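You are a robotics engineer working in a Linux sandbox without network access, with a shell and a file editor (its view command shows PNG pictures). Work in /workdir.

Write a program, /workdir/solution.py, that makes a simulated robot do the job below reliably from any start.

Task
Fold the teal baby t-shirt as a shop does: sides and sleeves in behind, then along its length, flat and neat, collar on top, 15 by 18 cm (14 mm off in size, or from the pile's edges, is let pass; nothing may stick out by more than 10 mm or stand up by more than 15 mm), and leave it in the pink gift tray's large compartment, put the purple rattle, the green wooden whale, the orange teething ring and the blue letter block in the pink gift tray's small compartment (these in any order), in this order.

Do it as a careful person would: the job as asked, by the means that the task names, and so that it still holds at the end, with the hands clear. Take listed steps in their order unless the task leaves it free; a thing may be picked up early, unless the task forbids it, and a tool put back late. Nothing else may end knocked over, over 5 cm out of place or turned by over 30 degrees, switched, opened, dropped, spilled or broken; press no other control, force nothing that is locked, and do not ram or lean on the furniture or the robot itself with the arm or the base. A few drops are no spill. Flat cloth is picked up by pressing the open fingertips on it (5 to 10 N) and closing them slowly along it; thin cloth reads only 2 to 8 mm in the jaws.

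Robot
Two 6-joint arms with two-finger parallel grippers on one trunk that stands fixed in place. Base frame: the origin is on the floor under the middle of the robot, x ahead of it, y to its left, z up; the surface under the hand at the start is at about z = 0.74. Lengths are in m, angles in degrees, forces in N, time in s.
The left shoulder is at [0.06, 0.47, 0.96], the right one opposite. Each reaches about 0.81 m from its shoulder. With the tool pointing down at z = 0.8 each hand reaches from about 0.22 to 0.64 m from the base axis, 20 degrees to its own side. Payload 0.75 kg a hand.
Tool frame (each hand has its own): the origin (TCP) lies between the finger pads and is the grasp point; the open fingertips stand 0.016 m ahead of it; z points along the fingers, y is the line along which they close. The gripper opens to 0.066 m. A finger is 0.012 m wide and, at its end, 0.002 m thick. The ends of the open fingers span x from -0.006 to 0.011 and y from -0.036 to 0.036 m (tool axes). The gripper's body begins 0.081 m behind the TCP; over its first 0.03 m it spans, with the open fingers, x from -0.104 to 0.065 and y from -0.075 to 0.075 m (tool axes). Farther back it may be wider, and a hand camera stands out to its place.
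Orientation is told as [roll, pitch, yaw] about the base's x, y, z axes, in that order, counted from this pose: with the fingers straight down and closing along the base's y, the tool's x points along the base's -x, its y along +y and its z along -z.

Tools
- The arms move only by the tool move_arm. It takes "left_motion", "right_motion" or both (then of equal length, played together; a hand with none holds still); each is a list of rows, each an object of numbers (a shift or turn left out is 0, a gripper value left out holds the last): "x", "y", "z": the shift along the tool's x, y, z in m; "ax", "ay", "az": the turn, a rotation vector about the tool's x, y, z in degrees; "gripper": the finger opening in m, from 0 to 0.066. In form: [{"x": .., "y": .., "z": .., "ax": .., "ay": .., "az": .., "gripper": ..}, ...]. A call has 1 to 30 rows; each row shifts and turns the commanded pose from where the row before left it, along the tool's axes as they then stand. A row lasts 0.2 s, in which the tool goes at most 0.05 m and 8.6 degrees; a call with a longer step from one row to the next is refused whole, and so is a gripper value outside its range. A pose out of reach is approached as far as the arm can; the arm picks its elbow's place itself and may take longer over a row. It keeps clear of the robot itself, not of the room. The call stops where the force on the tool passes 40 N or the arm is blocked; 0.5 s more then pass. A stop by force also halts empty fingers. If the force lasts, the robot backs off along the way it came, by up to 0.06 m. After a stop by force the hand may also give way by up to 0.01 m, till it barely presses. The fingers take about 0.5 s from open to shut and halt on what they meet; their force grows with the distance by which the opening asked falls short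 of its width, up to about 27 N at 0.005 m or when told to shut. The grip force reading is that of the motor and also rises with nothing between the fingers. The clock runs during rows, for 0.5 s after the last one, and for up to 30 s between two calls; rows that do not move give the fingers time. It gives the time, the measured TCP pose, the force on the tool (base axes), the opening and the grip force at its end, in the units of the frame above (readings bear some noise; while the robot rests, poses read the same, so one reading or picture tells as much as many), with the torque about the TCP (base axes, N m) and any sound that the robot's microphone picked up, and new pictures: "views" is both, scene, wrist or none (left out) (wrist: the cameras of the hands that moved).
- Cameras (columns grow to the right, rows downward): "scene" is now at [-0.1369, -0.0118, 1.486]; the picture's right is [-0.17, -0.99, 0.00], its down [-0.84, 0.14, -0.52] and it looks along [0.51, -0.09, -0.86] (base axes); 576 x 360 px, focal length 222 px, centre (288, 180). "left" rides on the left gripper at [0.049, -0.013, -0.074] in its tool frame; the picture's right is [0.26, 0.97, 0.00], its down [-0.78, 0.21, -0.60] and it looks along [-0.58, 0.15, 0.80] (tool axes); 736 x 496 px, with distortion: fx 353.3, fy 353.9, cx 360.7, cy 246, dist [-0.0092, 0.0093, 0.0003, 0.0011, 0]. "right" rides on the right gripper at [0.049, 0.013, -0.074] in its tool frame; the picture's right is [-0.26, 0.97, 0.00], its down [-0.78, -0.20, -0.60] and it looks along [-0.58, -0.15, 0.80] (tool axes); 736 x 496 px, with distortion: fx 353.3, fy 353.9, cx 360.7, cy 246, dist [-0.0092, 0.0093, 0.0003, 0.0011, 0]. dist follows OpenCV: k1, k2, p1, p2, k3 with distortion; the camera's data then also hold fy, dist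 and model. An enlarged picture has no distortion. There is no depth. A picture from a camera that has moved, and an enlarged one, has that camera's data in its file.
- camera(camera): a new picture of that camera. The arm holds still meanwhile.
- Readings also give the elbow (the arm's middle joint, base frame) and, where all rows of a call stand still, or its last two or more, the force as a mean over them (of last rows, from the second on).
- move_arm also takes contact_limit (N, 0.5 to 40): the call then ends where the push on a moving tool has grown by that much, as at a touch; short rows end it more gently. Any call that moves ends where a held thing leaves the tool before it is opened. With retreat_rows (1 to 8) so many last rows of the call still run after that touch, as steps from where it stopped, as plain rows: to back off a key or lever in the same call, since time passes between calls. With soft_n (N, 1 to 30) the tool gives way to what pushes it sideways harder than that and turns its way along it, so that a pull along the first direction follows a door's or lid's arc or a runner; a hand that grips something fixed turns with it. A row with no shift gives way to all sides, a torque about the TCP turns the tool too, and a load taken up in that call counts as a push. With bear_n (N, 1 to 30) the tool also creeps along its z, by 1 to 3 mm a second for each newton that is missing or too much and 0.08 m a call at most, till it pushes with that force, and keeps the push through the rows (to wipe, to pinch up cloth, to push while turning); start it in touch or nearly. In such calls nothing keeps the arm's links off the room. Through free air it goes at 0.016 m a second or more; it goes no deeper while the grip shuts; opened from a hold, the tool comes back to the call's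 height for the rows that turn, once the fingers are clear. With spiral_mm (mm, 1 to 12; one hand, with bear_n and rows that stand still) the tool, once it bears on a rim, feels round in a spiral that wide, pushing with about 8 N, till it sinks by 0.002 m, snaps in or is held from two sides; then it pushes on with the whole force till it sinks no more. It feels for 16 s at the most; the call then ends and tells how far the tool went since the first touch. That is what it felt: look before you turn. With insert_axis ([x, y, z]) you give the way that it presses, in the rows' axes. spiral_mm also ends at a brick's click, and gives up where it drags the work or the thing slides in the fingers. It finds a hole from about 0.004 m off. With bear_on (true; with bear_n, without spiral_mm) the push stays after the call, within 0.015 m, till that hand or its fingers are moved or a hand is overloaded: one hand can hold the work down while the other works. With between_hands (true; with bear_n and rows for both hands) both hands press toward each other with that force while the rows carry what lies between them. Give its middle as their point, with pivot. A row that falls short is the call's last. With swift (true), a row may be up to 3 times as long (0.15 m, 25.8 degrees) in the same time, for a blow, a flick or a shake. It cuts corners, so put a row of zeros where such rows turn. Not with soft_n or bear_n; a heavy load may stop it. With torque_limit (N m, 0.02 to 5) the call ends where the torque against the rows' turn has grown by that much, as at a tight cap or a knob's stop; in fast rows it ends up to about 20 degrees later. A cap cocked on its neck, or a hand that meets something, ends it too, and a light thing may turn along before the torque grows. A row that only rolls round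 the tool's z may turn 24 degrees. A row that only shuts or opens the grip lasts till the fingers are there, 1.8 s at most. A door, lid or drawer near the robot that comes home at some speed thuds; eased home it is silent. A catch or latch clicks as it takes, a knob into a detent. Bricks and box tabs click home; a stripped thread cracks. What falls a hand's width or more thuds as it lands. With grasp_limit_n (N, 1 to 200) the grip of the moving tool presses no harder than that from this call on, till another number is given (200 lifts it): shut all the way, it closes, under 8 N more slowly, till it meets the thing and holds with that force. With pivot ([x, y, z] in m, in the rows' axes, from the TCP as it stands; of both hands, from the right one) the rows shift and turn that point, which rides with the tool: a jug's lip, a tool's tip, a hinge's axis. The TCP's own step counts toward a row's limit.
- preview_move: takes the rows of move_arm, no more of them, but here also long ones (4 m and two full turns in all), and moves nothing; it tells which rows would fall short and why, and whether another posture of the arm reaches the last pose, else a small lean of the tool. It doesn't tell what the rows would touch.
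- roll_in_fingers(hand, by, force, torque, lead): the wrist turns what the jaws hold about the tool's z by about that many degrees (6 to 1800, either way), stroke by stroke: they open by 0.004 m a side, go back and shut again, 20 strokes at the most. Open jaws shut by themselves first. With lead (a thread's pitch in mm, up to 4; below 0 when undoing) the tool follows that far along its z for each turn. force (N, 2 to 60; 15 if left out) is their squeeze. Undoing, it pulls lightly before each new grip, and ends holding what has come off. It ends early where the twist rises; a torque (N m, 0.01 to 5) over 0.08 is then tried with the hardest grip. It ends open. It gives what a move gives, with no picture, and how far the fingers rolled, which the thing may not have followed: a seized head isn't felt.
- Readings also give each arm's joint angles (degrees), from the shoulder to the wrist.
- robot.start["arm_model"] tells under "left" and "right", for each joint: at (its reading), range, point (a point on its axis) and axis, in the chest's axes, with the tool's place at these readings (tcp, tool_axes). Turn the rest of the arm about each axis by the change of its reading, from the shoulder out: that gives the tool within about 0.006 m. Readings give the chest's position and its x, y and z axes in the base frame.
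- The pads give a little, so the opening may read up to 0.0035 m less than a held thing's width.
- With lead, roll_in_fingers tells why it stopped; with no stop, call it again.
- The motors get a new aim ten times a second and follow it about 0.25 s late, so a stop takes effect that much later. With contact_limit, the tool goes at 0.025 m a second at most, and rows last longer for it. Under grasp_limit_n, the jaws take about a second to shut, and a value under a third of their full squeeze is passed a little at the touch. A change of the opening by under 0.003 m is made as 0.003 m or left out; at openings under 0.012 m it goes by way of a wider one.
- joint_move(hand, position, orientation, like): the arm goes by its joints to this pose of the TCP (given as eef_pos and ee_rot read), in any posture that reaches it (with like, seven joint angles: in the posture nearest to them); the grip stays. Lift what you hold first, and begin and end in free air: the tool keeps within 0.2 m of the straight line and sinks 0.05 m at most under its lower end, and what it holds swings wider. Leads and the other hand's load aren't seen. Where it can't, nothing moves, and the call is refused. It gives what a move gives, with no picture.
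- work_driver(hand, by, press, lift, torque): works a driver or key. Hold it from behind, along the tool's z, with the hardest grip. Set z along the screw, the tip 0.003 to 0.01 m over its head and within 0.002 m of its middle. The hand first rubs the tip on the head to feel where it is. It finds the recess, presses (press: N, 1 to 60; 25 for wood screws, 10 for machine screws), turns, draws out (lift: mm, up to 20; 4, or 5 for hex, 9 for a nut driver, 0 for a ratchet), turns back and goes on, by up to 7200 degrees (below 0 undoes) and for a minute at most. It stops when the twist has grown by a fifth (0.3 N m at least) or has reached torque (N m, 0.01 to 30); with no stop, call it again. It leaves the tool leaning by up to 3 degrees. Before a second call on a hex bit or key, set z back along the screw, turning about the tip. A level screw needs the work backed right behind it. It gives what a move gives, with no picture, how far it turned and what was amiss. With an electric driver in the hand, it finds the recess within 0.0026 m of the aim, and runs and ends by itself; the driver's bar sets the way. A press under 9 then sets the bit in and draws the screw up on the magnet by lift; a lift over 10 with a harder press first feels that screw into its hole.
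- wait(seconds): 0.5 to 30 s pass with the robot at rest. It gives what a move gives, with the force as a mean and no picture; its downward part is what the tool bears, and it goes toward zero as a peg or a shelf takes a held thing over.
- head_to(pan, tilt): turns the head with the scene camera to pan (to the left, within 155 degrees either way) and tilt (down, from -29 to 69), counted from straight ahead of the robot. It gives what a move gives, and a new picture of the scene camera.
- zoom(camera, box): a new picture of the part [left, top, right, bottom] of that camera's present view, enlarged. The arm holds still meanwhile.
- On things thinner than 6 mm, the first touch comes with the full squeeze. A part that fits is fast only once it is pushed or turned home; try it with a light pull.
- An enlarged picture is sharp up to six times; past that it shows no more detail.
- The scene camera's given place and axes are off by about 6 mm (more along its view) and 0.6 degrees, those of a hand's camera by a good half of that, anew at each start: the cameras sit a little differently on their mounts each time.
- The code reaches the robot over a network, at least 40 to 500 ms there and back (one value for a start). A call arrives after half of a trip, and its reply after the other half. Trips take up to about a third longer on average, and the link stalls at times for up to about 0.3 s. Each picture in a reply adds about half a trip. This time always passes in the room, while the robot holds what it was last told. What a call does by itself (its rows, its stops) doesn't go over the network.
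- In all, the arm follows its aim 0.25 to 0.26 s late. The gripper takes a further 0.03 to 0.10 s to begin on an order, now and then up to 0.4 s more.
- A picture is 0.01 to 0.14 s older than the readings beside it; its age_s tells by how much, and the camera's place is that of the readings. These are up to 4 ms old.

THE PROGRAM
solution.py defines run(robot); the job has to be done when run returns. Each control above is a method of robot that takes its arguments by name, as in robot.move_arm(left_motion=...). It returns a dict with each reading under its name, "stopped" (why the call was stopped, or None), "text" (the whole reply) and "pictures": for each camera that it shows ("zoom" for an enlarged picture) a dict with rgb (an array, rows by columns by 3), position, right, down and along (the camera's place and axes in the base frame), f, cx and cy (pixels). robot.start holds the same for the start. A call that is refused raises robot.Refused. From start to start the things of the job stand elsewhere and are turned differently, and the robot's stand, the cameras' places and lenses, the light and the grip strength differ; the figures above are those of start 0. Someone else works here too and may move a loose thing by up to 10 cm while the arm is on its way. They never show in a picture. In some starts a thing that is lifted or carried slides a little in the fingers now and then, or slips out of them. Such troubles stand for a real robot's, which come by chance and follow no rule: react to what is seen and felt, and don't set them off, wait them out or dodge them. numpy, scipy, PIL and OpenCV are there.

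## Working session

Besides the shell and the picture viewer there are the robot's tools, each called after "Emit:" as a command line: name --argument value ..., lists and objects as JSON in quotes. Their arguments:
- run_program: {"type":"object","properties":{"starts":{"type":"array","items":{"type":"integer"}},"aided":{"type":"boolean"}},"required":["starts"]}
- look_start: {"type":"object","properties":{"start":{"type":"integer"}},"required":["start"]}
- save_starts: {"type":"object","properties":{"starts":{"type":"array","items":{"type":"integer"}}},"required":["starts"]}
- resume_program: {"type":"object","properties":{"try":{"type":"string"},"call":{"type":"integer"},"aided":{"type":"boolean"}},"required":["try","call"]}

Start 0 reads:
time: 0.0
left_eef_pos: [0.3841, 0.2882, 1.066]
left_ee_rot: [0.4, 0.8, -0.2]
left_contact_force: [0.7, -0.5, 0.4]
left_wrist_torque: [0.0, 0.01, 0.03]
left_opening: 0.0659
left_grasp_force: 0.0
left_joint angles: [29.2, 2.9, 0.0, 85.3, 0.1, 92.7, 29.1]
left_elbow: [0.1259, 0.4331, 1.2569]
right_eef_pos: [0.3397, -0.0916, 1.007]
right_ee_rot: [-0.7, 0.6, 0.2]
right_contact_force: [0.0, 0.8, 1.4]
right_wrist_torque: [0.03, 0.0, 0.0]
right_opening: 0.0659
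right_grasp_force: 0.0
right_joint angles: [53.5, 23.4, 0.0, 67.5, 0.1, 90.0, 53.2]
right_elbow: [0.1629, -0.3301, 1.2118]
chest position: [-0.0001, 0.0, 0.96]
chest axes: [[1.0, -0.0004, 0.0], [0.0004, 1.0, 0.0], [0.0, 0.0, 1.0]]
head pan, tilt: [-9.6, 58.8]
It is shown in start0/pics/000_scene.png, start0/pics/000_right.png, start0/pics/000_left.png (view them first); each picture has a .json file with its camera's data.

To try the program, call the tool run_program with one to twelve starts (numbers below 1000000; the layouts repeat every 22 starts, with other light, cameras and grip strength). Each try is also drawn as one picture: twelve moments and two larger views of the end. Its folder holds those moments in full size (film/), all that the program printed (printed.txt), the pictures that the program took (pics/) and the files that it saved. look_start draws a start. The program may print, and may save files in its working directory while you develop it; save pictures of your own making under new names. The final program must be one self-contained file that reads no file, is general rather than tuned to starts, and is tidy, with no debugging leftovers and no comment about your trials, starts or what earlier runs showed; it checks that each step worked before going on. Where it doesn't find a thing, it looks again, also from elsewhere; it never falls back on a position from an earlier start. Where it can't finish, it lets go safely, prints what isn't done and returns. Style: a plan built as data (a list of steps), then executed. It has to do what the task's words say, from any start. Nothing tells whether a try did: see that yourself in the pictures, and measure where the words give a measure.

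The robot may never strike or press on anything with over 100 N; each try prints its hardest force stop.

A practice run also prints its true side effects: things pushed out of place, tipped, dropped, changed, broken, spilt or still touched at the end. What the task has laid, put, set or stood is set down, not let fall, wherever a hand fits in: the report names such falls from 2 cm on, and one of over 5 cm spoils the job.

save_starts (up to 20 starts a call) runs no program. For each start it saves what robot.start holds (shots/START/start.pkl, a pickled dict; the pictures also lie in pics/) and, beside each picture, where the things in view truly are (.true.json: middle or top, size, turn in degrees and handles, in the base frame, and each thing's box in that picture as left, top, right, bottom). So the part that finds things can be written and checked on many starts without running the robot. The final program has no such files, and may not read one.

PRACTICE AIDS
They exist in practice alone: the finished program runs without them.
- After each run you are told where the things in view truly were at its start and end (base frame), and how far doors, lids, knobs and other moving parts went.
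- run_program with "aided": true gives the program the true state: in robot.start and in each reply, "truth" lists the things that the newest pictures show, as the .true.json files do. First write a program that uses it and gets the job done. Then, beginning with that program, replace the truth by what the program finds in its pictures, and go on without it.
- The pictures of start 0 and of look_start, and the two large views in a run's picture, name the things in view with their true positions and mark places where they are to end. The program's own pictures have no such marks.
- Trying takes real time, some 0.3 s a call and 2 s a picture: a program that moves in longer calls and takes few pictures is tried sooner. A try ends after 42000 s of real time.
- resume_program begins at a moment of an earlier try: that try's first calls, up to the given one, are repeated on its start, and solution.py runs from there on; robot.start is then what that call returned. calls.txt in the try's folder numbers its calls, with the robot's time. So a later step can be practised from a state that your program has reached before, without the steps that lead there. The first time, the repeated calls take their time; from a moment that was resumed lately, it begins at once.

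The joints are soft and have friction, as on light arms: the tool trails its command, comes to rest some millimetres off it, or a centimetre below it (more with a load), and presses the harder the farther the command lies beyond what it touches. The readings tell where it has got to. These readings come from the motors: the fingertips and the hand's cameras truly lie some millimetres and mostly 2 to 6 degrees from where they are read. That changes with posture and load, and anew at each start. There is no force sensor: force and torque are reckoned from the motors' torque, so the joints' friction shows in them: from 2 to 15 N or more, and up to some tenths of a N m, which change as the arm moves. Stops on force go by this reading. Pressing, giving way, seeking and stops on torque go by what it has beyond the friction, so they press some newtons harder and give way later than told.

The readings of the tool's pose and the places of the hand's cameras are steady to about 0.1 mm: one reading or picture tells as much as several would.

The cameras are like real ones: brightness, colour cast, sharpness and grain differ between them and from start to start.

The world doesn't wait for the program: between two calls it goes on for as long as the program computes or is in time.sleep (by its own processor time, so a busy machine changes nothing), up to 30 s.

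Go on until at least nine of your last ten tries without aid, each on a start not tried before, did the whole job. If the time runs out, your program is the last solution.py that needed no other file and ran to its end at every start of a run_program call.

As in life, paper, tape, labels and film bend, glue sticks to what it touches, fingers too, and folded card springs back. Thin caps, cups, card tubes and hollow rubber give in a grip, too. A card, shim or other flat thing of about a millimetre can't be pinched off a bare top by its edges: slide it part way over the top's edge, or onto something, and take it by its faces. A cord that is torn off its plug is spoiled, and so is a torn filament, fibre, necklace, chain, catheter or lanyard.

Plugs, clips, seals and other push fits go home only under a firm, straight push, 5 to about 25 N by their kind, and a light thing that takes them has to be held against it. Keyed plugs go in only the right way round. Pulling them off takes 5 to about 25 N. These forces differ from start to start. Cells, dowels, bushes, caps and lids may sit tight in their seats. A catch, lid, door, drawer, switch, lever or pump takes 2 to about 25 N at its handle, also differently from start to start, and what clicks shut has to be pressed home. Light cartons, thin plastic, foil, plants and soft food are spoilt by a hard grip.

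```bash
cd /workdir; ls -laR . | head -60; cat start0/pics/*.json; nproc; free -g; python3 -c "import cv2, scipy, numpy; print(cv2.__version__, scipy.__version__, numpy.__version__)"
```

```text
.:
total 16
drwxr-xr-x  4 agent agent 4096 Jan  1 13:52 .
drwxr-xr-x 22 root  root  4096 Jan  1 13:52 ..
drwxr-xr-x  2 agent agent 4096 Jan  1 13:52 pics
drwxr-xr-x  3 agent agent 4096 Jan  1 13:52 start0

./pics:
total 8
drwxr-xr-x 2 agent agent 4096 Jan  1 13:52 .
drwxr-xr-x 4 agent agent 4096 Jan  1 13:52 ..

./start0:
total 12
drwxr-xr-x 3 agent agent 4096 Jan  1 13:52 .
drwxr-xr-x 4 agent agent 4096 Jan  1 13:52 ..
drwxr-xr-x 2 agent agent 4096 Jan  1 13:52 pics

./start0/pics:
total 1216
drwxr-xr-x 2 agent agent   4096 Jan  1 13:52 .
drwxr-xr-x 3 agent agent   4096 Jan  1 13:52 ..
-rw-r--r-- 1 agent agent    274 Jan  1  1970 000_left.json
-rw-r--r-- 1 agent agent 492688 Jan  1  1970 000_left.png
-rw-r--r-- 1 agent agent    277 Jan  1  1970 000_right.json
-rw-r--r-- 1 agent agent 397761 Jan  1  1970 000_right.png
-rw-r--r-- 1 agent agent    197 Jan  1  1970 000_scene.json
-rw-r--r-- 1 agent agent 325618 Jan  1  1970 000_scene.png
{"position": [0.3363, 0.2753, 1.1405], "right": [-0.2523, 0.9676, 0.0108], "down": [0.785, 0.1982, 0.587], "along": [0.5658, 0.1565, -0.8095], "f": 353.3, "cx": 360.7, "cy": 246.0, "fy": 353.9, "dist": [-0.0092, 0.0093, 0.0003, 0.0011, 0], "model": "radial", "age_s": 0.035}{"position": [0.2919, -0.0786, 1.0815], "right": [0.2527, 0.9674, -0.0145], "down": [0.7821, -0.1954, 0.5917], "along": [0.5696, -0.161, -0.806], "f": 353.3, "cx": 360.7, "cy": 246.0, "fy": 353.9, "dist": [-0.0092, 0.0093, 0.0003, 0.0011, 0], "model": "radial", "age_s": 0.043}{"position": [-0.1369, -0.0118, 1.486], "right": [-0.167, -0.986, 0.0], "down": [-0.8431, 0.1428, -0.5184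], "along": [0.5111, -0.0866, -0.8551], "f": 221.5, "cx": 288.0, "cy": 180.0, "age_s": 0.03}2
               total        used        free      shared  buff/cache   available
Mem:               3           0           3           0           0           3
Swap:              0           0           0
4.12.0 1.16.1 2.3.5
```

View /workdir/start0/pics/000_scene.png

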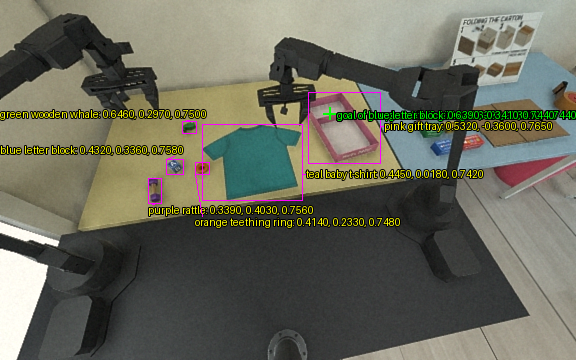

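View /workdir/start0/pics/000_right.png

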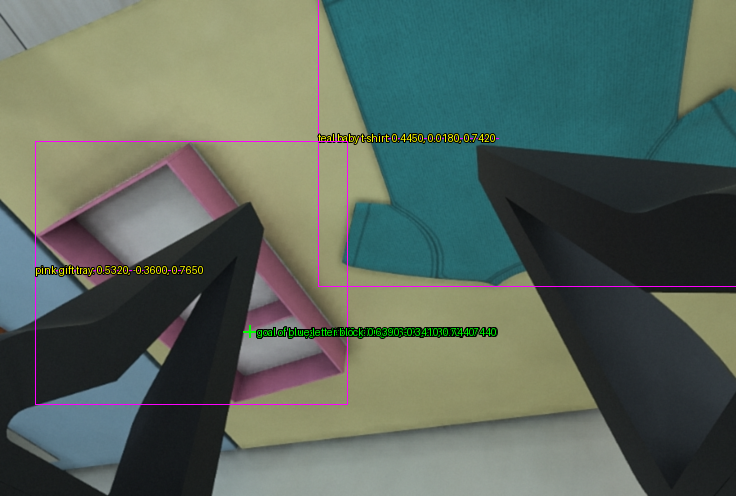

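View /workdir/start0/pics/000_left.png

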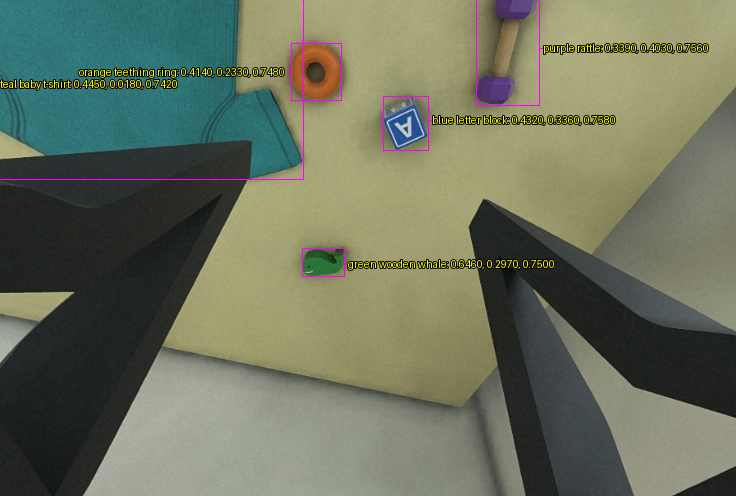

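Emit:
save_starts --starts '[0,1,2,3,4,5,6,7,8,9,10,11,12,13,14,15,16,17,18,19]'

```text
shots/0: start.pkl, pics/000_scene.true.json, pics/000_right.true.json, pics/000_left.true.json
shots/1: start.pkl, pics/000_scene.true.json, pics/000_right.true.json, pics/000_left.true.json
shots/2: start.pkl, pics/000_scene.true.json, pics/000_right.true.json, pics/000_left.true.json
shots/3: start.pkl, pics/000_scene.true.json, pics/000_right.true.json, pics/000_left.true.json
shots/4: start.pkl, pics/000_scene.true.json, pics/000_right.true.json, pics/000_left.true.json
shots/5: start.pkl, pics/000_scene.true.json, pics/000_right.true.json, pics/000_left.true.json
shots/6: start.pkl, pics/000_scene.true.json, pics/000_right.true.json, pics/000_left.true.json
shots/7: start.pkl, pics/000_scene.true.json, pics/000_right.true.json, pics/000_left.true.json
shots/8: start.pkl, pics/000_scene.true.json, pics/000_right.true.json, pics/000_left.true.json
shots/9: start.pkl, pics/000_scene.true.json, pics/000_right.true.json, pics/000_left.true.json
shots/10: start.pkl, pics/000_scene.true.json, pics/000_right.true.json, pics/000_left.true.json
shots/11: start.pkl, pics/000_scene.true.json, pics/000_right.true.json, pics/000_left.true.json
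shots/12: start.pkl, pics/000_scene.true.json, pics/000_right.true.json, pics/000_left.true.json
shots/13: start.pkl, pics/000_scene.true.json, pics/000_right.true.json, pics/000_left.true.json
shots/14: start.pkl, pics/000_scene.true.json, pics/000_right.true.json, pics/000_left.true.json
shots/15: start.pkl, pics/000_scene.true.json, pics/000_right.true.json, pics/000_left.true.json
shots/16: start.pkl, pics/000_scene.true.json, pics/000_right.true.json, pics/000_left.true.json
shots/17: start.pkl, pics/000_scene.true.json, pics/000_right.true.json, pics/000_left.true.json
shots/18: start.pkl, pics/000_scene.true.json, pics/000_right.true.json, pics/000_left.true.json
shots/19: start.pkl, pics/000_scene.true.json, pics/000_right.true.json, pics/000_left.true.json
```

Emit:
save_starts --starts '[20,21,22,23,24,25]'

```text
shots/20: start.pkl, pics/000_scene.true.json, pics/000_right.true.json, pics/000_left.true.json
shots/21: start.pkl, pics/000_scene.true.json, pics/000_right.true.json, pics/000_left.true.json
shots/22: start.pkl, pics/000_scene.true.json, pics/000_right.true.json, pics/000_left.true.json
shots/23: start.pkl, pics/000_scene.true.json, pics/000_right.true.json, pics/000_left.true.json
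shots/24: start.pkl, pics/000_scene.true.json, pics/000_right.true.json, pics/000_left.true.json
shots/25: start.pkl, pics/000_scene.true.json, pics/000_right.true.json, pics/000_left.true.json
```

Emit:
look_start --start 1

```text
time: 0.0
left_eef_pos: [0.4322, 0.3493, 1.0154]
left_ee_rot: [0.2, 0.9, -0.1]
left_contact_force: [-0.9, 0.8, -0.4]
left_wrist_torque: [-0.01, -0.03, -0.01]
left_opening: 0.0659
left_grasp_force: 0.1
left_joint angles: [17.9, 7.2, 0.0, 89.5, 0.1, 84.2, 17.8]
left_elbow: [0.152, 0.4399, 1.2502]
right_eef_pos: [0.2872, -0.0224, 1.0411]
right_ee_rot: [-1.0, 0.5, 0.3]
right_contact_force: [-0.3, 0.2, 0.0]
right_wrist_torque: [0.04, 0.0, 0.01]
right_opening: 0.0659
right_grasp_force: 0.0
right_joint angles: [63.1, 32.7, 0.0, 45.6, 0.0, 102.8, 62.8]
right_elbow: [0.1561, -0.281, 1.1802]
chest position: [0.0, 0.0001, 0.96]
chest axes: [[1.0, -0.0004, 0.0], [0.0004, 1.0, 0.0], [0.0, 0.0, 1.0]]
head pan, tilt: [15.3, 66.8]
pictures: runs/003_start1/pics/000_scene.png, runs/003_start1/pics/000_right.png, runs/003_start1/pics/000_left.png
```

```bash
cd /workdir; cat shots/0/pics/000_scene.true.json; echo; python3 -c "
import pickle,pprint
d=pickle.load(open('shots/0/start.pkl','rb'))
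for k,v in d.items():
    if k=='pictures':
        for c,p in v.items(): print(c,{kk:(vv if kk!='rgb' else vv.shape) for kk,vv in p.items()})
    else: print(k, v)
"
python3 - <<'E'
import json
for s in range(26):
    d=json.load(open(f'/workdir/shots/{s}/pics/000_scene.true.json'))
    print(s, d if s==1 else '')
E
```

```text
{"time_s": 0.0, "things": [{"name": "pink gift tray's large compartment", "top": [0.474, -0.369, 0.744], "size": [0.184, 0.214], "yaw": -80.0}, {"name": "teal baby t-shirt", "centre": [0.445, 0.018, 0.742], "corners": [[0.269, -0.125, 0.742], [0.542, -0.187, 0.743], [0.522, 0.231, 0.743], [0.256, 0.143, 0.745]], "top_z": 0.749, "own_corners": [[0.269, -0.125, 0.742], [0.256, 0.143, 0.745], [0.522, 0.231, 0.743], [0.542, -0.187, 0.743]], "lies_open": 1.0, "neck": [0.605, 0.026, 0.742], "box": [202, 124, 302, 200]}, {"name": "purple rattle", "centre": [0.339, 0.403, 0.756], "size": [0.096, 0.036, 0.031], "yaw": 14.0, "tilt": 0, "foot_top_z": [0.74, 0.771], "box": [148, 178, 161, 203]}, {"name": "pink gift tray's small compartment", "top": [0.639, -0.341, 0.744], "size": [0.184, 0.114], "yaw": -80.0}, {"name": "green wooden whale", "centre": [0.646, 0.297, 0.75], "size": [0.063, 0.02, 0.032], "yaw": -63.0, "tilt": 90, "foot_top_z": [0.74, 0.76], "box": [182, 121, 196, 133]}, {"name": "orange teething ring", "centre": [0.414, 0.233, 0.748], "size": [0.052, 0.049, 0.016], "yaw": 60.0, "tilt": 0, "foot_top_z": [0.74, 0.756], "box": [195, 162, 209, 174]}, {"name": "blue letter block", "centre": [0.432, 0.336, 0.758], "size": [0.036, 0.036, 0.036], "yaw": -48.0, "tilt": 0, "foot_top_z": [0.74, 0.776], "box": [166, 159, 183, 174]}, {"name": "pink gift tray", "centre": [0.532, -0.36, 0.765], "size": [0.19, 0.336, 0.05], "yaw": -80.0, "tilt": 0, "foot_top_z":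 [0.74, 0.79], "box": [308, 92, 380, 163]}]}
stopped None
text time: 0.0
left_eef_pos: [0.3841, 0.2882, 1.066]
left_ee_rot: [0.4, 0.8, -0.2]
left_contact_force: [0.7, -0.5, 0.4]
left_wrist_torque: [0.0, 0.01, 0.03]
left_opening: 0.0659
left_grasp_force: 0.0
left_joint angles: [29.2, 2.9, 0.0, 85.3, 0.1, 92.7, 29.1]
left_elbow: [0.1259, 0.4331, 1.2569]
right_eef_pos: [0.3397, -0.0916, 1.007]
right_ee_rot: [-0.7, 0.6, 0.2]
right_contact_force: [0.0, 0.8, 1.4]
right_wrist_torque: [0.03, 0.0, 0.0]
right_opening: 0.0659
right_grasp_force: 0.0
right_joint angles: [53.5, 23.4, 0.0, 67.5, 0.1, 90.0, 53.2]
right_elbow: [0.1629, -0.3301, 1.2118]
chest position: [-0.0001, 0.0, 0.96]
chest axes: [[1.0, -0.0004, 0.0], [0.0004, 1.0, 0.0], [0.0, 0.0, 1.0]]
head pan, tilt: [-9.6, 58.8]
time 0.0
left_eef_pos [0.3841, 0.2882, 1.066]
left_ee_rot [0.4, 0.8, -0.2]
left_contact_force [0.7, -0.5, 0.4]
left_wrist_torque [0.0, 0.01, 0.03]
left_opening 0.0659
left_grasp_force 0.0
left_joint angles [29.2, 2.9, 0.0, 85.3, 0.1, 92.7, 29.1]
left_elbow [0.1259, 0.4331, 1.2569]
right_eef_pos [0.3397, -0.0916, 1.007]
right_ee_rot [-0.7, 0.6, 0.2]
right_contact_force [0.0, 0.8, 1.4]
right_wrist_torque [0.03, 0.0, 0.0]
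right_opening 0.0659
right_grasp_force 0.0
right_joint angles [53.5, 23.4, 0.0, 67.5, 0.1, 90.0, 53.2]
right_elbow [0.1629, -0.3301, 1.2118]
chest position [-0.0001, 0.0, 0.96]
chest axes [[1.0, -0.0004, 0.0], [0.0004, 1.0, 0.0], [0.0, 0.0, 1.0]]
head pan, tilt [-9.6, 58.8]
scene {'position': array([-0.1369, -0.0118,  1.486 ]), 'right': array([-0.167, -0.986,  0.   ]), 'down': array([-0.8431,  0.1428, -0.5184]), 'along': array([ 0.5111, -0.0866, -0.8551]), 'f': 221.5, 'cx': 288.0, 'cy': 180.0, 'age_s': 0.03, 'rgb': (360, 576, 3)}
right {'position': array([ 0.2919, -0.0786,  1.0815]), 'right': array([ 0.2527,  0.9674, -0.0145]), 'down': array([ 0.7821, -0.1954,  0.5917]), 'along': array([ 0.5696, -0.161 , -0.806 ]), 'f': 353.3, 'cx': 360.7, 'cy': 246.0, 'fy': 353.9, 'dist': array([-0.0092,  0.0093,  0.0003,  0.0011,  0.    ]), 'model': 'radial', 'age_s': 0.043, 'rgb': (496, 736, 3)}
left {'position': array([0.3363, 0.2753, 1.1405]), 'right': array([-0.2523,  0.9676,  0.0108]), 'down': array([0.785 , 0.1982, 0.587 ]), 'along': array([ 0.5658,  0.1565, -0.8095]), 'f': 353.3, 'cx': 360.7, 'cy': 246.0, 'fy': 353.9, 'dist': array([-0.0092,  0.0093,  0.0003,  0.0011,  0.    ]), 'model': 'radial', 'age_s': 0.035, 'rgb': (496, 736, 3)}
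arm_model {'left': {'at': [29.24, 2.95, 0.0, 85.32, 0.05, 92.69, 29.06], 'range': [[-175.0, 175.0], [-104.0, 70.0], [0.0, 0.0], [2.0, 178.0], [-175.0, 175.0], [-105.0, 126.0], [-175.0, 175.0]], 'point': [[0.06, 0.47, -0.0481], [0.06, 0.47, 0.0], [0.06, 0.47, 0.0], [0.1253, 0.4334, 0.2965], [0.2998, 0.3358, 0.3026], [0.387, 0.2869, 0.3056], [0.3854, 0.2877, 0.2009]], 'axis': [[0.0, 0.0, -1.0], [0.4885, 0.8726, 0.0], [0.0, 0.0, 0.0], [0.4885, 0.8726, 0.0], [-0.8722, 0.4883, -0.0303], [0.4885, 0.8725, -0.0009], [0.015, -0.0073, 0.9999]], 'slides': [False, False, False, False, False, False, False], 'tcp': [0.3841, 0.2884, 0.1059], 'tool_axes': [[-0.9999, 0.0025, 0.0142], [0.0026, 1.0, 0.0073], [-0.0142, 0.0073, -0.9999]]}, 'right': {'at': [53.52, 23.43, 0.0, 67.49, 0.06, 90.0, 53.21], 'range': [[-175.0, 175.0], [-104.0, 70.0], [0.0, 0.0], [2.0, 178.0], [-175.0, 175.0], [-105.0, 126.0], [-175.0, 175.0]], 'point': [[0.06, -0.47, -0.048], [0.06, -0.47, 0.0], [0.06, -0.47, 0.0], [0.1634, -0.3301, 0.2516], [0.2823, -0.1694, 0.2483], [0.3418, -0.089, 0.2467], [0.3407, -0.0902, 0.142]], 'axis': [[0.0, 0.0, 1.0], [-0.8041, 0.5946, 0.0], [0.0, 0.0, 0.0], [-0.8041, 0.5946, 0.0], [0.5945, 0.8039, -0.0162], [-0.804, 0.5946, 0.0011], [-0.0104, -0.0123, -0.9999]], 'slides': [False, False, False, False, False, False, False], 'tcp': [0.3398, -0.0914, 0.047], 'tool_axes': [[-0.9999, -0.0045, 0.0097], [-0.0046, 0.9999, -0.0123], [-0.0096, -0.0123, -0.9999]]}}
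0 
1 {'time_s': 0.0, 'things': [{'name': "pink gift tray's large compartment", 'top': [0.423, -0.335, 0.744], 'size': [0.184, 0.214], 'yaw': -97.0}, {'name': 'teal baby t-shirt', 'centre': [0.382, 0.014, 0.742], 'corners': [[0.208, -0.132, 0.742], [0.482, -0.189, 0.743], [0.456, 0.228, 0.743], [0.192, 0.137, 0.745]], 'top_z': 0.749, 'own_corners': [[0.208, -0.132, 0.742], [0.192, 0.137, 0.745], [0.456, 0.228, 0.743], [0.482, -0.189, 0.743]], 'lies_open': 1.0, 'neck': [0.542, 0.024, 0.742], 'box': [273, 95, 384, 179]}, {'name': 'purple rattle', 'centre': [0.27, 0.326, 0.756], 'size': [0.096, 0.036, 0.031], 'yaw': -88.0, 'tilt': 0, 'foot_top_z': [0.74, 0.771], 'box': [221, 128, 249, 142]}, {'name': "pink gift tray's small compartment", 'top': [0.588, -0.356, 0.744], 'size': [0.184, 0.114], 'yaw': -97.0}, {'name': 'green wooden whale', 'centre': [0.506, 0.343, 0.75], 'size': [0.063, 0.02, 0.032], 'yaw': 159.0, 'tilt': 90, 'foot_top_z': [0.74, 0.76], 'box': [246, 81, 258, 96]}, {'name': 'orange teething ring', 'centre': [0.348, 0.274, 0.748], 'size': [0.052, 0.049, 0.016], 'yaw': 103.0, 'tilt': 0, 'foot_top_z': [0.74, 0.756], 'box': [249, 117, 263, 129]}, {'name': 'blue letter block', 'centre': [0.479, 0.502, 0.758], 'size': [0.036, 0.036, 0.036], 'yaw': 92.0, 'tilt': 0, 'foot_top_z': [0.74, 0.776], 'box': [206, 76, 219, 90]}]}
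2 
3 
4 
5 
6 
7 
8 
9 
10 
11 
12 
13 
14 
15 
16 
17 
18 
19 
20 
21 
22 
23 
24 
25 
```

```bash
cd /workdir; mkdir -p tmp; python3 - <<'E'
import cv2, numpy as np
ims=[cv2.imread(f'shots/{s}/pics/000_scene.png') for s in range(24)]
for k in range(2):
    rows=[np.hstack(ims[k*12+r*3:k*12+r*3+3]) for r in range(4)]
    cv2.imwrite(f'tmp/sheet{k}.png',np.vstack(rows))
E
```

```text
(no output)
```

View /workdir/tmp/sheet0.png

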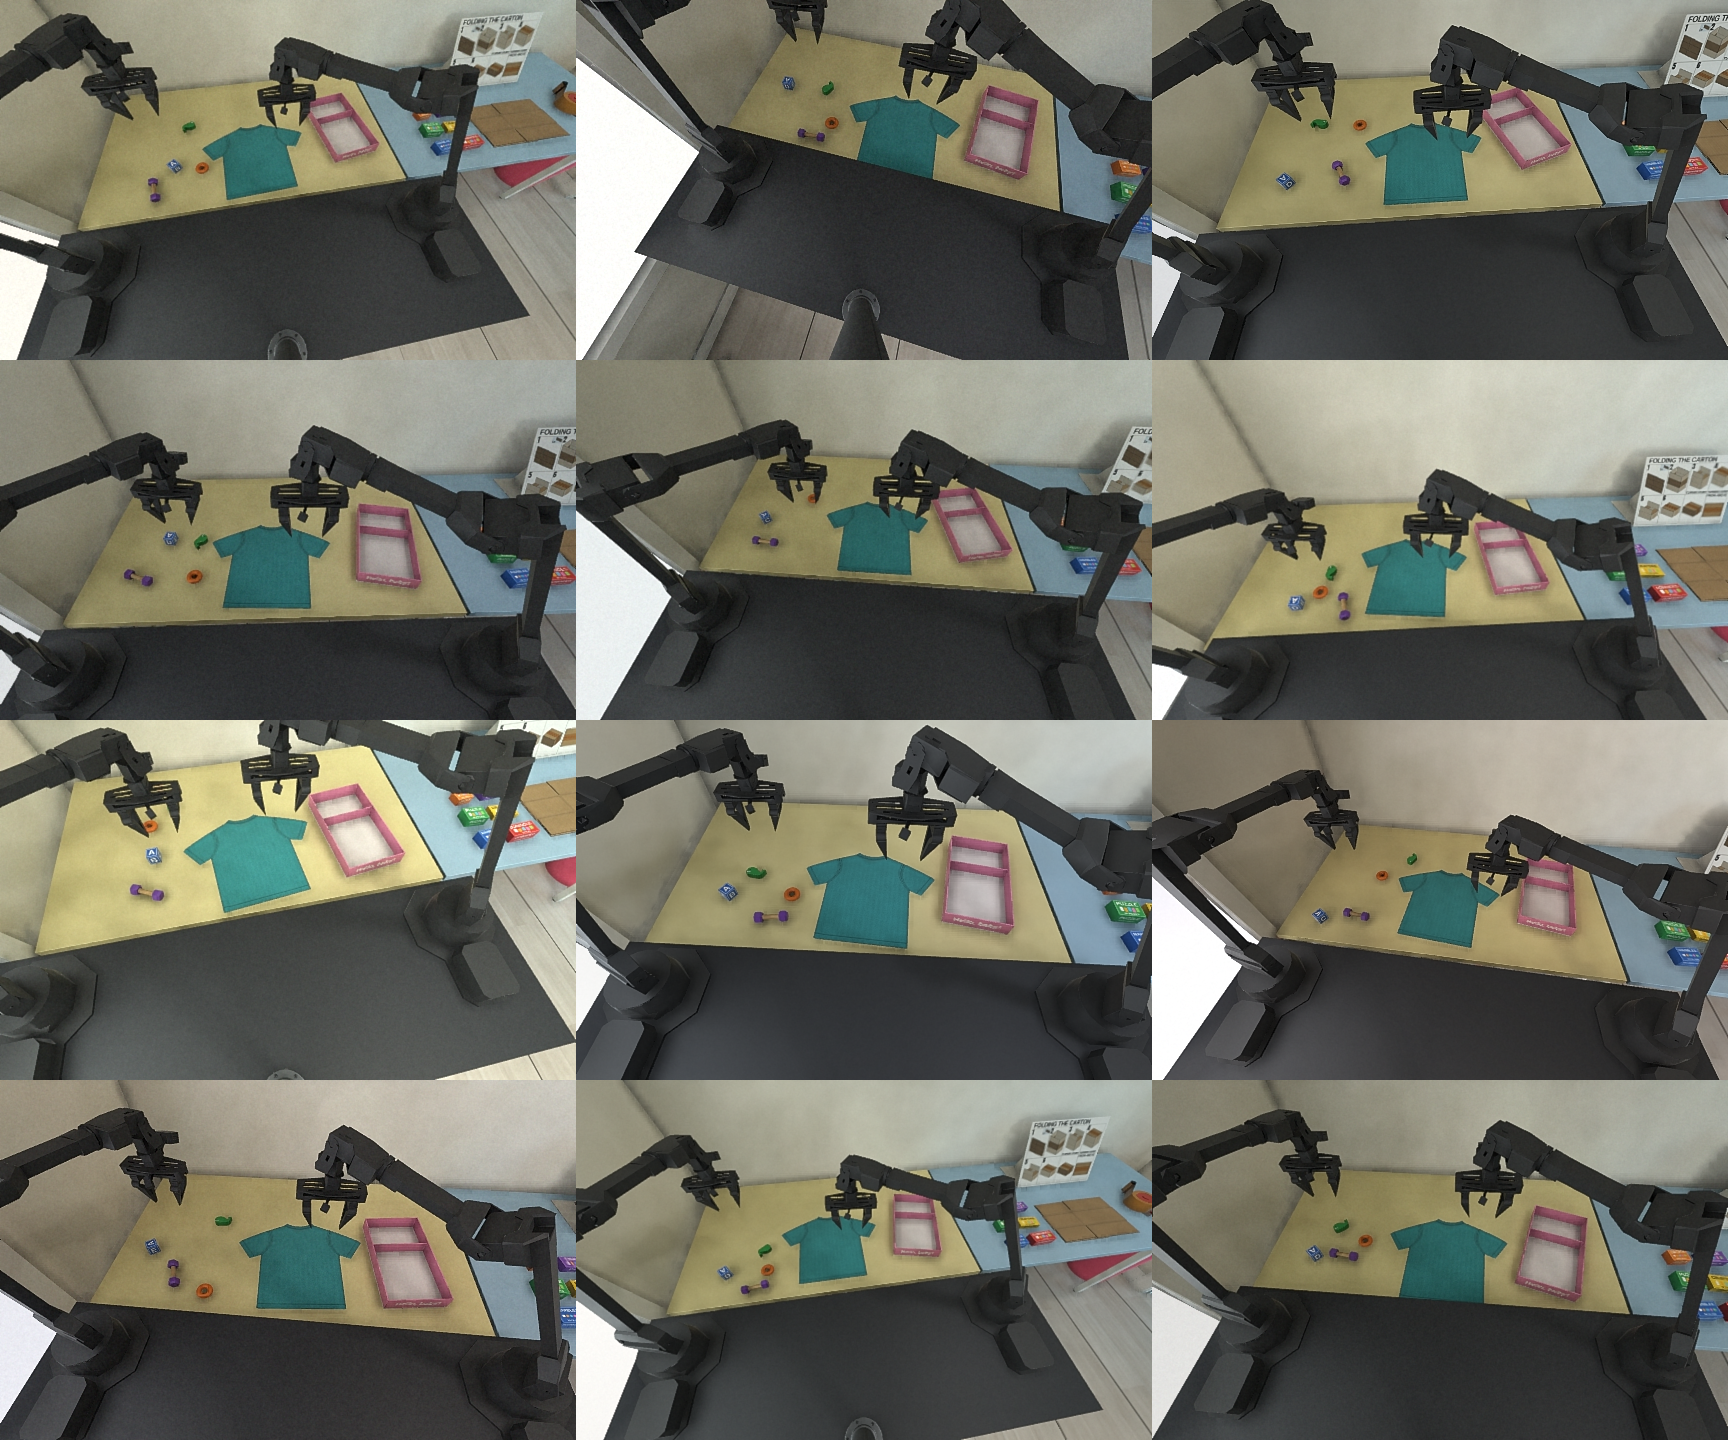

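View /workdir/tmp/sheet1.png

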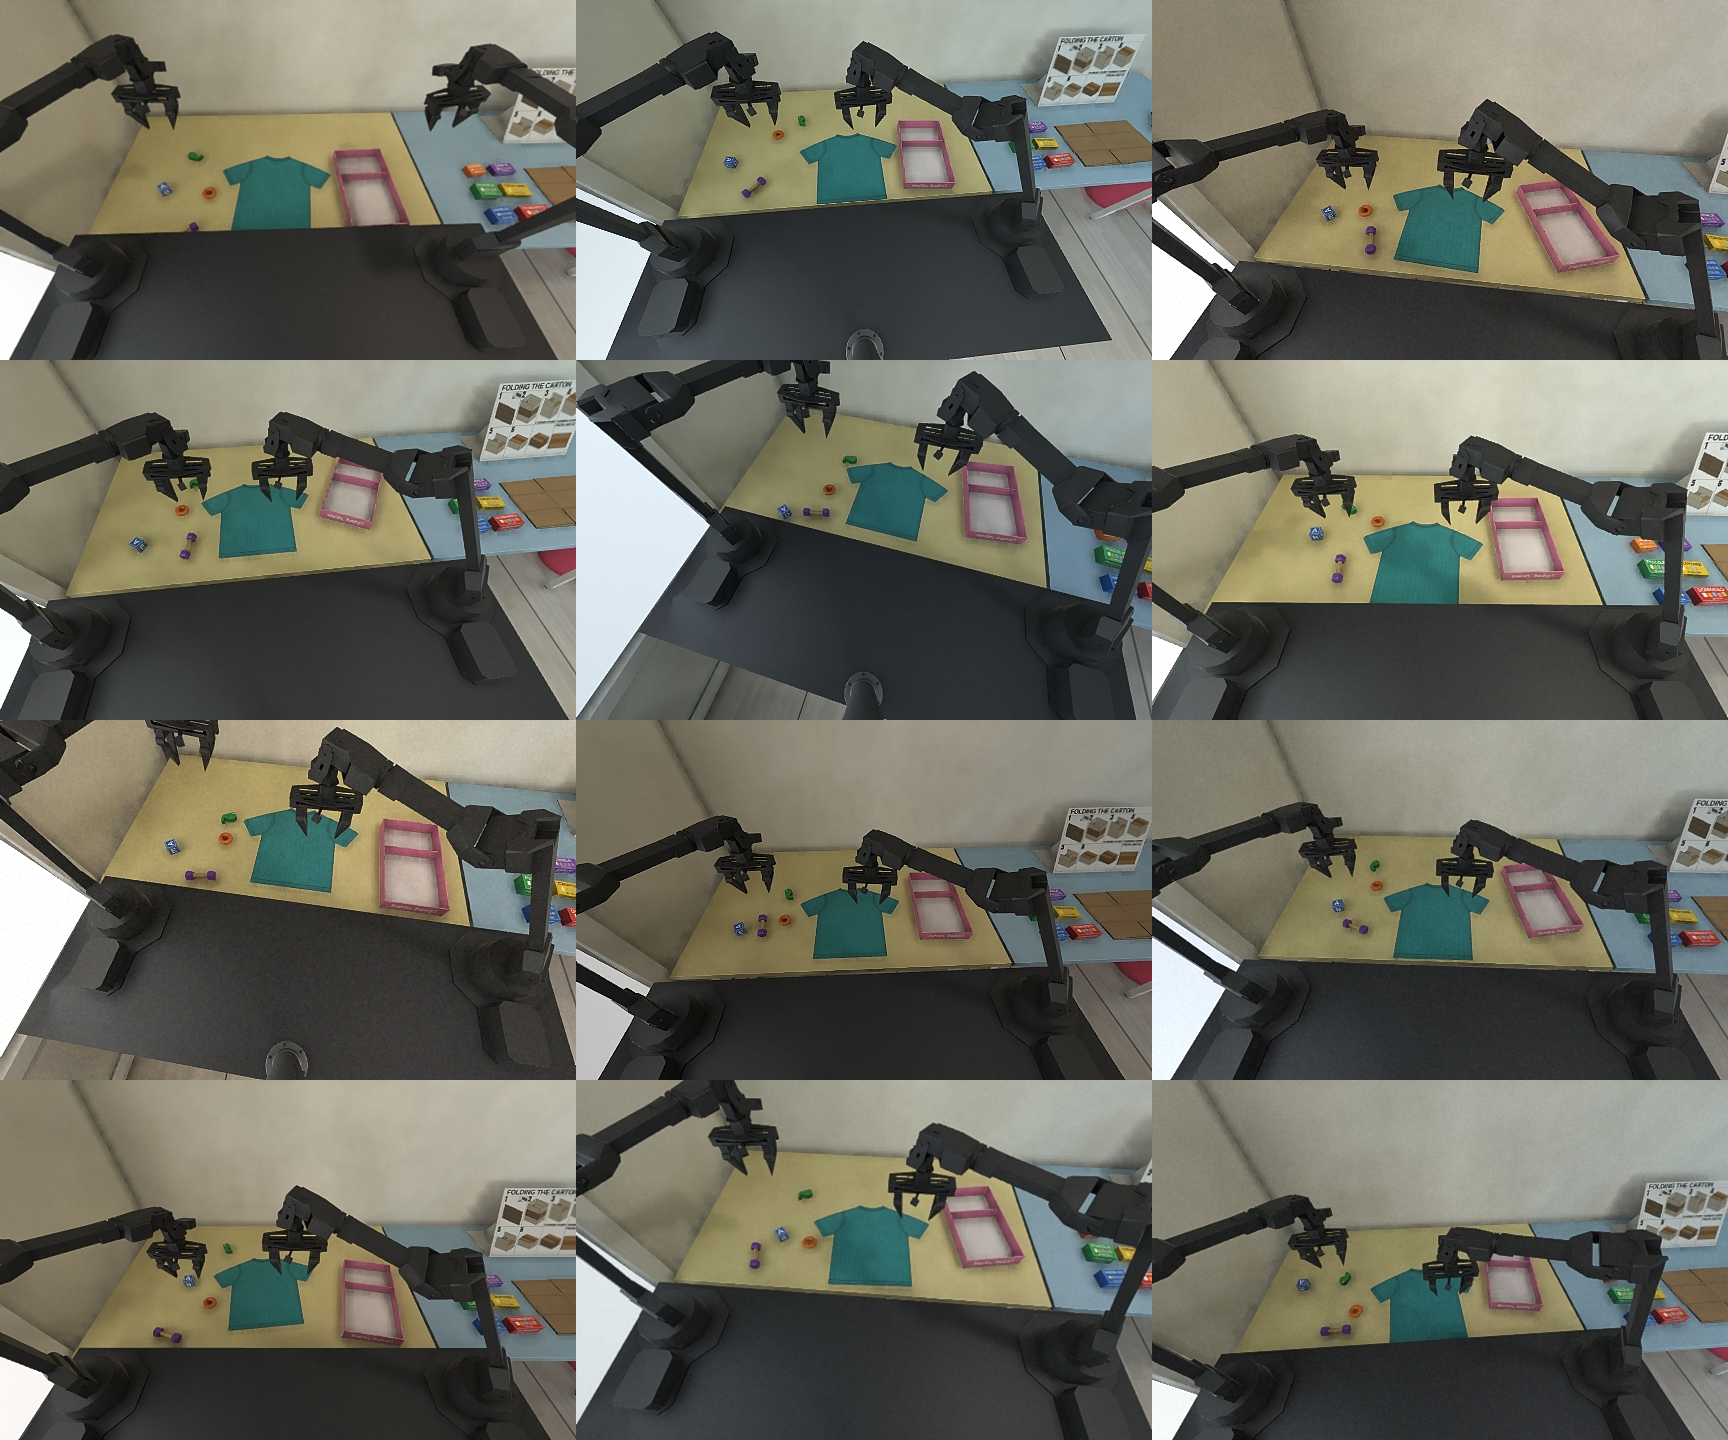

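```bash
cd /workdir; python3 - <<'E'
import json, numpy as np
for s in range(26):
    T={}
    for c in ['left','right','scene']:
        for t in json.load(open(f'/workdir/shots/{s}/pics/000_{c}.true.json'))['things']: T[t['name']]=t
    sh=T['teal baby t-shirt']; oc=np.array(sh['own_corners']); n=np.array(sh['neck'])
    hem=(oc[0]+oc[1])/2; d=n-hem
    tr=T.get('pink gift tray'); lg=T.get("pink gift tray's large compartment"); sm=T.get("pink gift tray's small compartment")
    print(s,'shirt',sh['centre'][:2],sh['centre'][2],'ang %.1f len %.3f hemw %.3f slw %.3f'%(np.degrees(np.arctan2(d[1],d[0])),np.linalg.norm(d),np.linalg.norm(oc[0]-oc[1]),np.linalg.norm(oc[2]-oc[3])),'| L',lg['top'][:2],lg['size'],'S',sm['top'][:2],sm['size'],lg['yaw'],tr['size'])
    print('     ',[(k.split()[-1],v['centre'][:2],v['yaw'],v['size'] if s<3 else '') for k,v in T.items() if k.split()[-1] in('rattle','whale','ring','block')], [k for k in T if k.split()[-1] not in('rattle','whale','ring','block','tray','compartment','t-shirt')])
E
```

```text
0 shirt [0.445, 0.018] 0.742 ang 2.8 len 0.343 hemw 0.268 slw 0.418 | L [0.474, -0.369] [0.184, 0.214] S [0.639, -0.341] [0.184, 0.114] -80.0 [0.19, 0.336, 0.05]
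      [('rattle', [0.339, 0.403], 14.0, [0.096, 0.036, 0.031]), ('whale', [0.646, 0.297], -63.0, [0.063, 0.02, 0.032]), ('ring', [0.414, 0.233], 60.0, [0.052, 0.049, 0.016]), ('block', [0.432, 0.336], -48.0, [0.036, 0.036, 0.036])] []Traceback (most recent call last):
  File "<stdin>", line 9, in <module>
TypeError: 'NoneType' object is not subscriptable
```

```bash
cd /workdir; cat > tmp/lay.py <<'E'
import json, numpy as np
for s in range(26):
    T={}
    for c in ['left','right','scene']:
        for t in json.load(open(f'/workdir/shots/{s}/pics/000_{c}.true.json'))['things']: T[t['name']]=t
    sh=T['teal baby t-shirt']; oc=np.array(sh['own_corners']); n=np.array(sh['neck'])
    hem=(oc[0]+oc[1])/2; d=n-hem
    tr=T.get('pink gift tray',{}); lg=T.get("pink gift tray's large compartment"); sm=T.get("pink gift tray's small compartment")
    print(s,'shirt',sh['centre'],'ang %.1f len %.3f hemw %.3f slw %.3f hemx %.3f'%(np.degrees(np.arctan2(d[1],d[0])),np.linalg.norm(d),np.linalg.norm(oc[0]-oc[1]),np.linalg.norm(oc[2]-oc[3]),hem[0]),'| L',lg and lg['top'][:2],'S',sm and sm['top'][:2],lg and lg['yaw'],tr.get('size'))
    print('     ',[(k.split()[-1],v['centre'][:2],v['yaw']) for k,v in T.items() if k.split()[-1] in('rattle','whale','ring','block')], [k for k in T if k.split()[-1] not in('rattle','whale','ring','block','tray','compartment','t-shirt')])
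E
python3 tmp/lay.py; ls runs/003_start1 runs/003_start1/*
```

```text
0 shirt [0.445, 0.018, 0.742] ang 2.8 len 0.343 hemw 0.268 slw 0.418 hemx 0.263 | L [0.474, -0.369] S [0.639, -0.341] -80.0 [0.19, 0.336, 0.05]
      [('rattle', [0.339, 0.403], 14.0), ('whale', [0.646, 0.297], -63.0), ('ring', [0.414, 0.233], 60.0), ('block', [0.432, 0.336], -48.0)] []
1 shirt [0.382, 0.014, 0.742] ang 3.6 len 0.343 hemw 0.269 slw 0.418 hemx 0.200 | L [0.423, -0.335] S [0.588, -0.356] -97.0 None
      [('rattle', [0.27, 0.326], -88.0), ('whale', [0.506, 0.343], 159.0), ('ring', [0.348, 0.274], 103.0), ('block', [0.479, 0.502], 92.0)] []
2 shirt [0.46, 0.01, 0.742] ang -0.4 len 0.342 hemw 0.269 slw 0.418 hemx 0.278 | L [0.517, -0.375] S [0.673, -0.318] -70.0 None
      [('rattle', [0.405, 0.293], -153.0), ('whale', [0.647, 0.409], -99.0), ('ring', [0.633, 0.252], 97.0), ('block', [0.381, 0.468], 141.0)] []
3 shirt [0.45, 0.045, 0.742] ang -2.1 len 0.342 hemw 0.269 slw 0.418 hemx 0.268 | L [0.445, -0.353] S [0.608, -0.386] -101.0 None
      [('rattle', [0.383, 0.471], 67.0), ('whale', [0.536, 0.299], -32.0), ('ring', [0.386, 0.292], -120.0), ('block', [0.549, 0.408], 83.0)] []
4 shirt [0.443, 0.006, 0.742] ang 0.3 len 0.343 hemw 0.270 slw 0.419 hemx 0.261 | L [0.454, -0.375] S [0.616, -0.338] -77.0 None
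      [('rattle', [0.358, 0.433], 87.0), ('whale', [0.73, 0.289], 135.0), ('ring', [0.611, 0.297], -146.0), ('block', [0.475, 0.469], -139.0)] []
5 shirt [0.445, 0.076, 0.742] ang -5.2 len 0.343 hemw 0.269 slw 0.419 hemx 0.264 | L [0.441, -0.309] S [0.607, -0.297] -86.0 None
      [('rattle', [0.303, 0.299], 17.0), ('whale', [0.445, 0.378], -2.0), ('ring', [0.365, 0.396], -88.0), ('block', [0.32, 0.459], 94.0)] []
6 shirt [0.445, -0.028, 0.742] ang 5.9 len 0.343 hemw 0.268 slw 0.418 hemx 0.264 | L [0.415, -0.38] S [0.58, -0.36] -83.0 [0.19, 0.336, 0.05]
      [('rattle', [0.358, 0.302], -117.0), ('whale', [0.712, 0.229], -164.0), ('ring', [0.632, 0.303], -101.0), ('block', [0.49, 0.283], -87.0)] []
7 shirt [0.432, 0.022, 0.742] ang -3.8 len 0.343 hemw 0.269 slw 0.418 hemx 0.250 | L [0.426, -0.319] S [0.59, -0.349] -100.0 None
      [('rattle', [0.317, 0.301], -83.0), ('whale', [0.488, 0.393], 81.0), ('ring', [0.408, 0.258], -81.0), ('block', [0.399, 0.455], -31.0)] []
8 shirt [0.472, 0.069, 0.742] ang -4.3 len 0.343 hemw 0.269 slw 0.418 hemx 0.290 | L [0.5, -0.326] S [0.664, -0.353] -99.0 [0.19, 0.336, 0.05]
      [('rattle', [0.352, 0.385], 83.0), ('whale', [0.692, 0.244], 156.0), ('ring', [0.57, 0.351], -93.0), ('block', [0.323, 0.513], -119.0)] []
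9 shirt [0.44, 0.016, 0.742] ang 4.6 len 0.343 hemw 0.270 slw 0.418 hemx 0.258 | L [0.401, -0.326] S [0.566, -0.307] -83.0 [0.19, 0.336, 0.05]
      [('rattle', [0.343, 0.42], -158.0), ('whale', [0.596, 0.315], 97.0), ('ring', [0.291, 0.305], 179.0), ('block', [0.442, 0.527], 35.0)] []
10 shirt [0.466, 0.044, 0.742] ang -0.1 len 0.343 hemw 0.269 slw 0.418 hemx 0.283 | L [0.452, -0.333] S [0.614, -0.369] -102.0 [0.19, 0.336, 0.05]
      [('rattle', [0.29, 0.339], 100.0), ('whale', [0.463, 0.324], -51.0), ('ring', [0.364, 0.303], 73.0), ('block', [0.368, 0.461], 127.0)] []
11 shirt [0.39, 0.026, 0.742] ang -1.6 len 0.343 hemw 0.269 slw 0.418 hemx 0.207 | L [0.378, -0.327] S [0.538, -0.374] -106.0 [0.19, 0.336, 0.05]
      [('rattle', [0.36, 0.379], 83.0), ('whale', [0.492, 0.427], 133.0), ('ring', [0.432, 0.322], -74.0), ('block', [0.355, 0.479], 140.0)] []
12 shirt [0.383, 0.025, 0.742] ang -4.5 len 0.343 hemw 0.269 slw 0.418 hemx 0.201 | L [0.311, -0.317] S [0.477, -0.312] -88.0 [0.19, 0.336, 0.05]
      [('rattle', [0.208, 0.323], 126.0), ('whale', [0.553, 0.354], 71.0), ('ring', [0.371, 0.267], 24.0), ('block', [0.387, 0.432], -52.0)] ['green puzzle box', 'orange jacks box', 'blue marble box']
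13 shirt [0.42, 0.006, 0.742] ang -0.3 len 0.343 hemw 0.269 slw 0.419 hemx 0.237 | L [0.376, -0.304] S [0.542, -0.319] -95.0 [0.19, 0.336, 0.05]
      [('rattle', [0.327, 0.382], -42.0), ('whale', [0.687, 0.221], 9.0), ('ring', [0.608, 0.325], 134.0), ('block', [0.456, 0.498], 169.0)] []
14 shirt [0.45, 0.055, 0.742] ang -3.4 len 0.343 hemw 0.269 slw 0.418 hemx 0.268 | L [0.419, -0.371] S [0.578, -0.324] -74.0 None
      [('rattle', [0.33, 0.288], -163.0), ('whale', [0.689, 0.402], -18.0), ('ring', [0.454, 0.348], 46.0), ('block', [0.42, 0.47], 46.0)] []
15 shirt [0.497, 0.04, 0.742] ang -0.2 len 0.343 hemw 0.270 slw 0.418 hemx 0.315 | L [0.515, -0.332] S [0.666, -0.402] -115.0 [0.19, 0.336, 0.05]
      [('rattle', [0.37, 0.278], 169.0), ('whale', [0.689, 0.283], -66.0), ('ring', [0.544, 0.324], -156.0), ('block', [0.391, 0.45], 59.0)] []
16 shirt [0.457, 0.075, 0.742] ang -0.3 len 0.343 hemw 0.269 slw 0.418 hemx 0.275 | L [0.46, -0.307] S [0.626, -0.287] -83.0 [0.19, 0.336, 0.05]
      [('rattle', [0.286, 0.327], 103.0), ('whale', [0.585, 0.291], -78.0), ('ring', [0.406, 0.321], 100.0), ('block', [0.253, 0.442], 146.0)] []
17 shirt [0.381, 0.067, 0.742] ang -3.5 len 0.343 hemw 0.269 slw 0.418 hemx 0.199 | L [0.414, -0.291] S [0.58, -0.286] -88.0 [0.19, 0.336, 0.05]
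      [('rattle', [0.334, 0.328], 6.0), ('whale', [0.614, 0.355], -125.0), ('ring', [0.547, 0.234], -157.0), ('block', [0.478, 0.441], -83.0)] []
18 shirt [0.457, 0.067, 0.742] ang 0.4 len 0.343 hemw 0.269 slw 0.418 hemx 0.275 | L [0.354, -0.32] S [0.521, -0.321] -90.0 [0.19, 0.336, 0.05]
      [('rattle', [0.266, 0.363], -81.0), ('whale', [0.532, 0.34], -61.0), ('ring', [0.437, 0.326], 159.0), ('block', [0.364, 0.496], 36.0)] []
19 shirt [0.464, 0.03, 0.742] ang 0.1 len 0.343 hemw 0.269 slw 0.418 hemx 0.281 | L [0.451, -0.336] S [0.618, -0.341] -92.0 [0.19, 0.336, 0.05]
      [('rattle', [0.428, 0.377], -168.0), ('whale', [0.598, 0.302], 18.0), ('ring', [0.457, 0.296], 174.0), ('block', [0.413, 0.457], 29.0)] []
20 shirt [0.425, 0.047, 0.742] ang 0.3 len 0.343 hemw 0.269 slw 0.418 hemx 0.242 | L [0.459, -0.365] S [0.623, -0.336] -80.0 [0.19, 0.336, 0.05]
      [('rattle', [0.355, 0.336], -110.0), ('whale', [0.688, 0.338], -13.0), ('ring', [0.568, 0.304], -52.0), ('block', [0.447, 0.427], -73.0)] []
21 shirt [0.474, 0.089, 0.742] ang 5.9 len 0.343 hemw 0.268 slw 0.418 hemx 0.292 | L [0.346, -0.301] S [0.51, -0.329] -100.0 [0.19, 0.336, 0.05]
      [('rattle', [0.257, 0.405], -107.0), ('whale', [0.694, 0.279], 26.0), ('ring', [0.392, 0.294], -143.0), ('block', [0.492, 0.398], -83.0)] []
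22 shirt [0.445, 0.018, 0.742] ang 2.8 len 0.343 hemw 0.268 slw 0.418 hemx 0.263 | L [0.474, -0.369] S [0.639, -0.341] -80.0 [0.19, 0.336, 0.05]
      [('rattle', [0.339, 0.403], 14.0), ('whale', [0.646, 0.297], -63.0), ('ring', [0.414, 0.233], 60.0), ('block', [0.432, 0.336], -48.0)] []
23 shirt [0.382, 0.014, 0.742] ang 3.6 len 0.343 hemw 0.270 slw 0.418 hemx 0.200 | L [0.423, -0.335] S [0.588, -0.356] -97.0 [0.19, 0.336, 0.05]
      [('rattle', [0.27, 0.326], -88.0), ('whale', [0.506, 0.343], 159.0), ('ring', [0.347, 0.274], 103.0), ('block', [0.479, 0.502], 92.0)] []
24 shirt [0.46, 0.01, 0.742] ang -0.3 len 0.342 hemw 0.270 slw 0.418 hemx 0.278 | L [0.517, -0.375] S [0.673, -0.319] -70.0 [0.19, 0.336, 0.05]
      [('rattle', [0.405, 0.292], -153.0), ('whale', [0.648, 0.408], -99.0), ('ring', [0.633, 0.252], 97.0), ('block', [0.381, 0.467], 141.0)] []
25 shirt [0.45, 0.045, 0.742] ang -2.1 len 0.342 hemw 0.269 slw 0.418 hemx 0.268 | L [0.445, -0.353] S [0.608, -0.386] -101.0 None
      [('rattle', [0.383, 0.471], 67.0), ('whale', [0.536, 0.299], -32.0), ('ring', [0.386, 0.292], -120.0), ('block', [0.549, 0.408], 83.0)] []
runs/003_start1:
pics

runs/003_start1/pics:
000_left.json
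000_left.png
000_right.json
000_right.png
000_scene.json
000_scene.png
```

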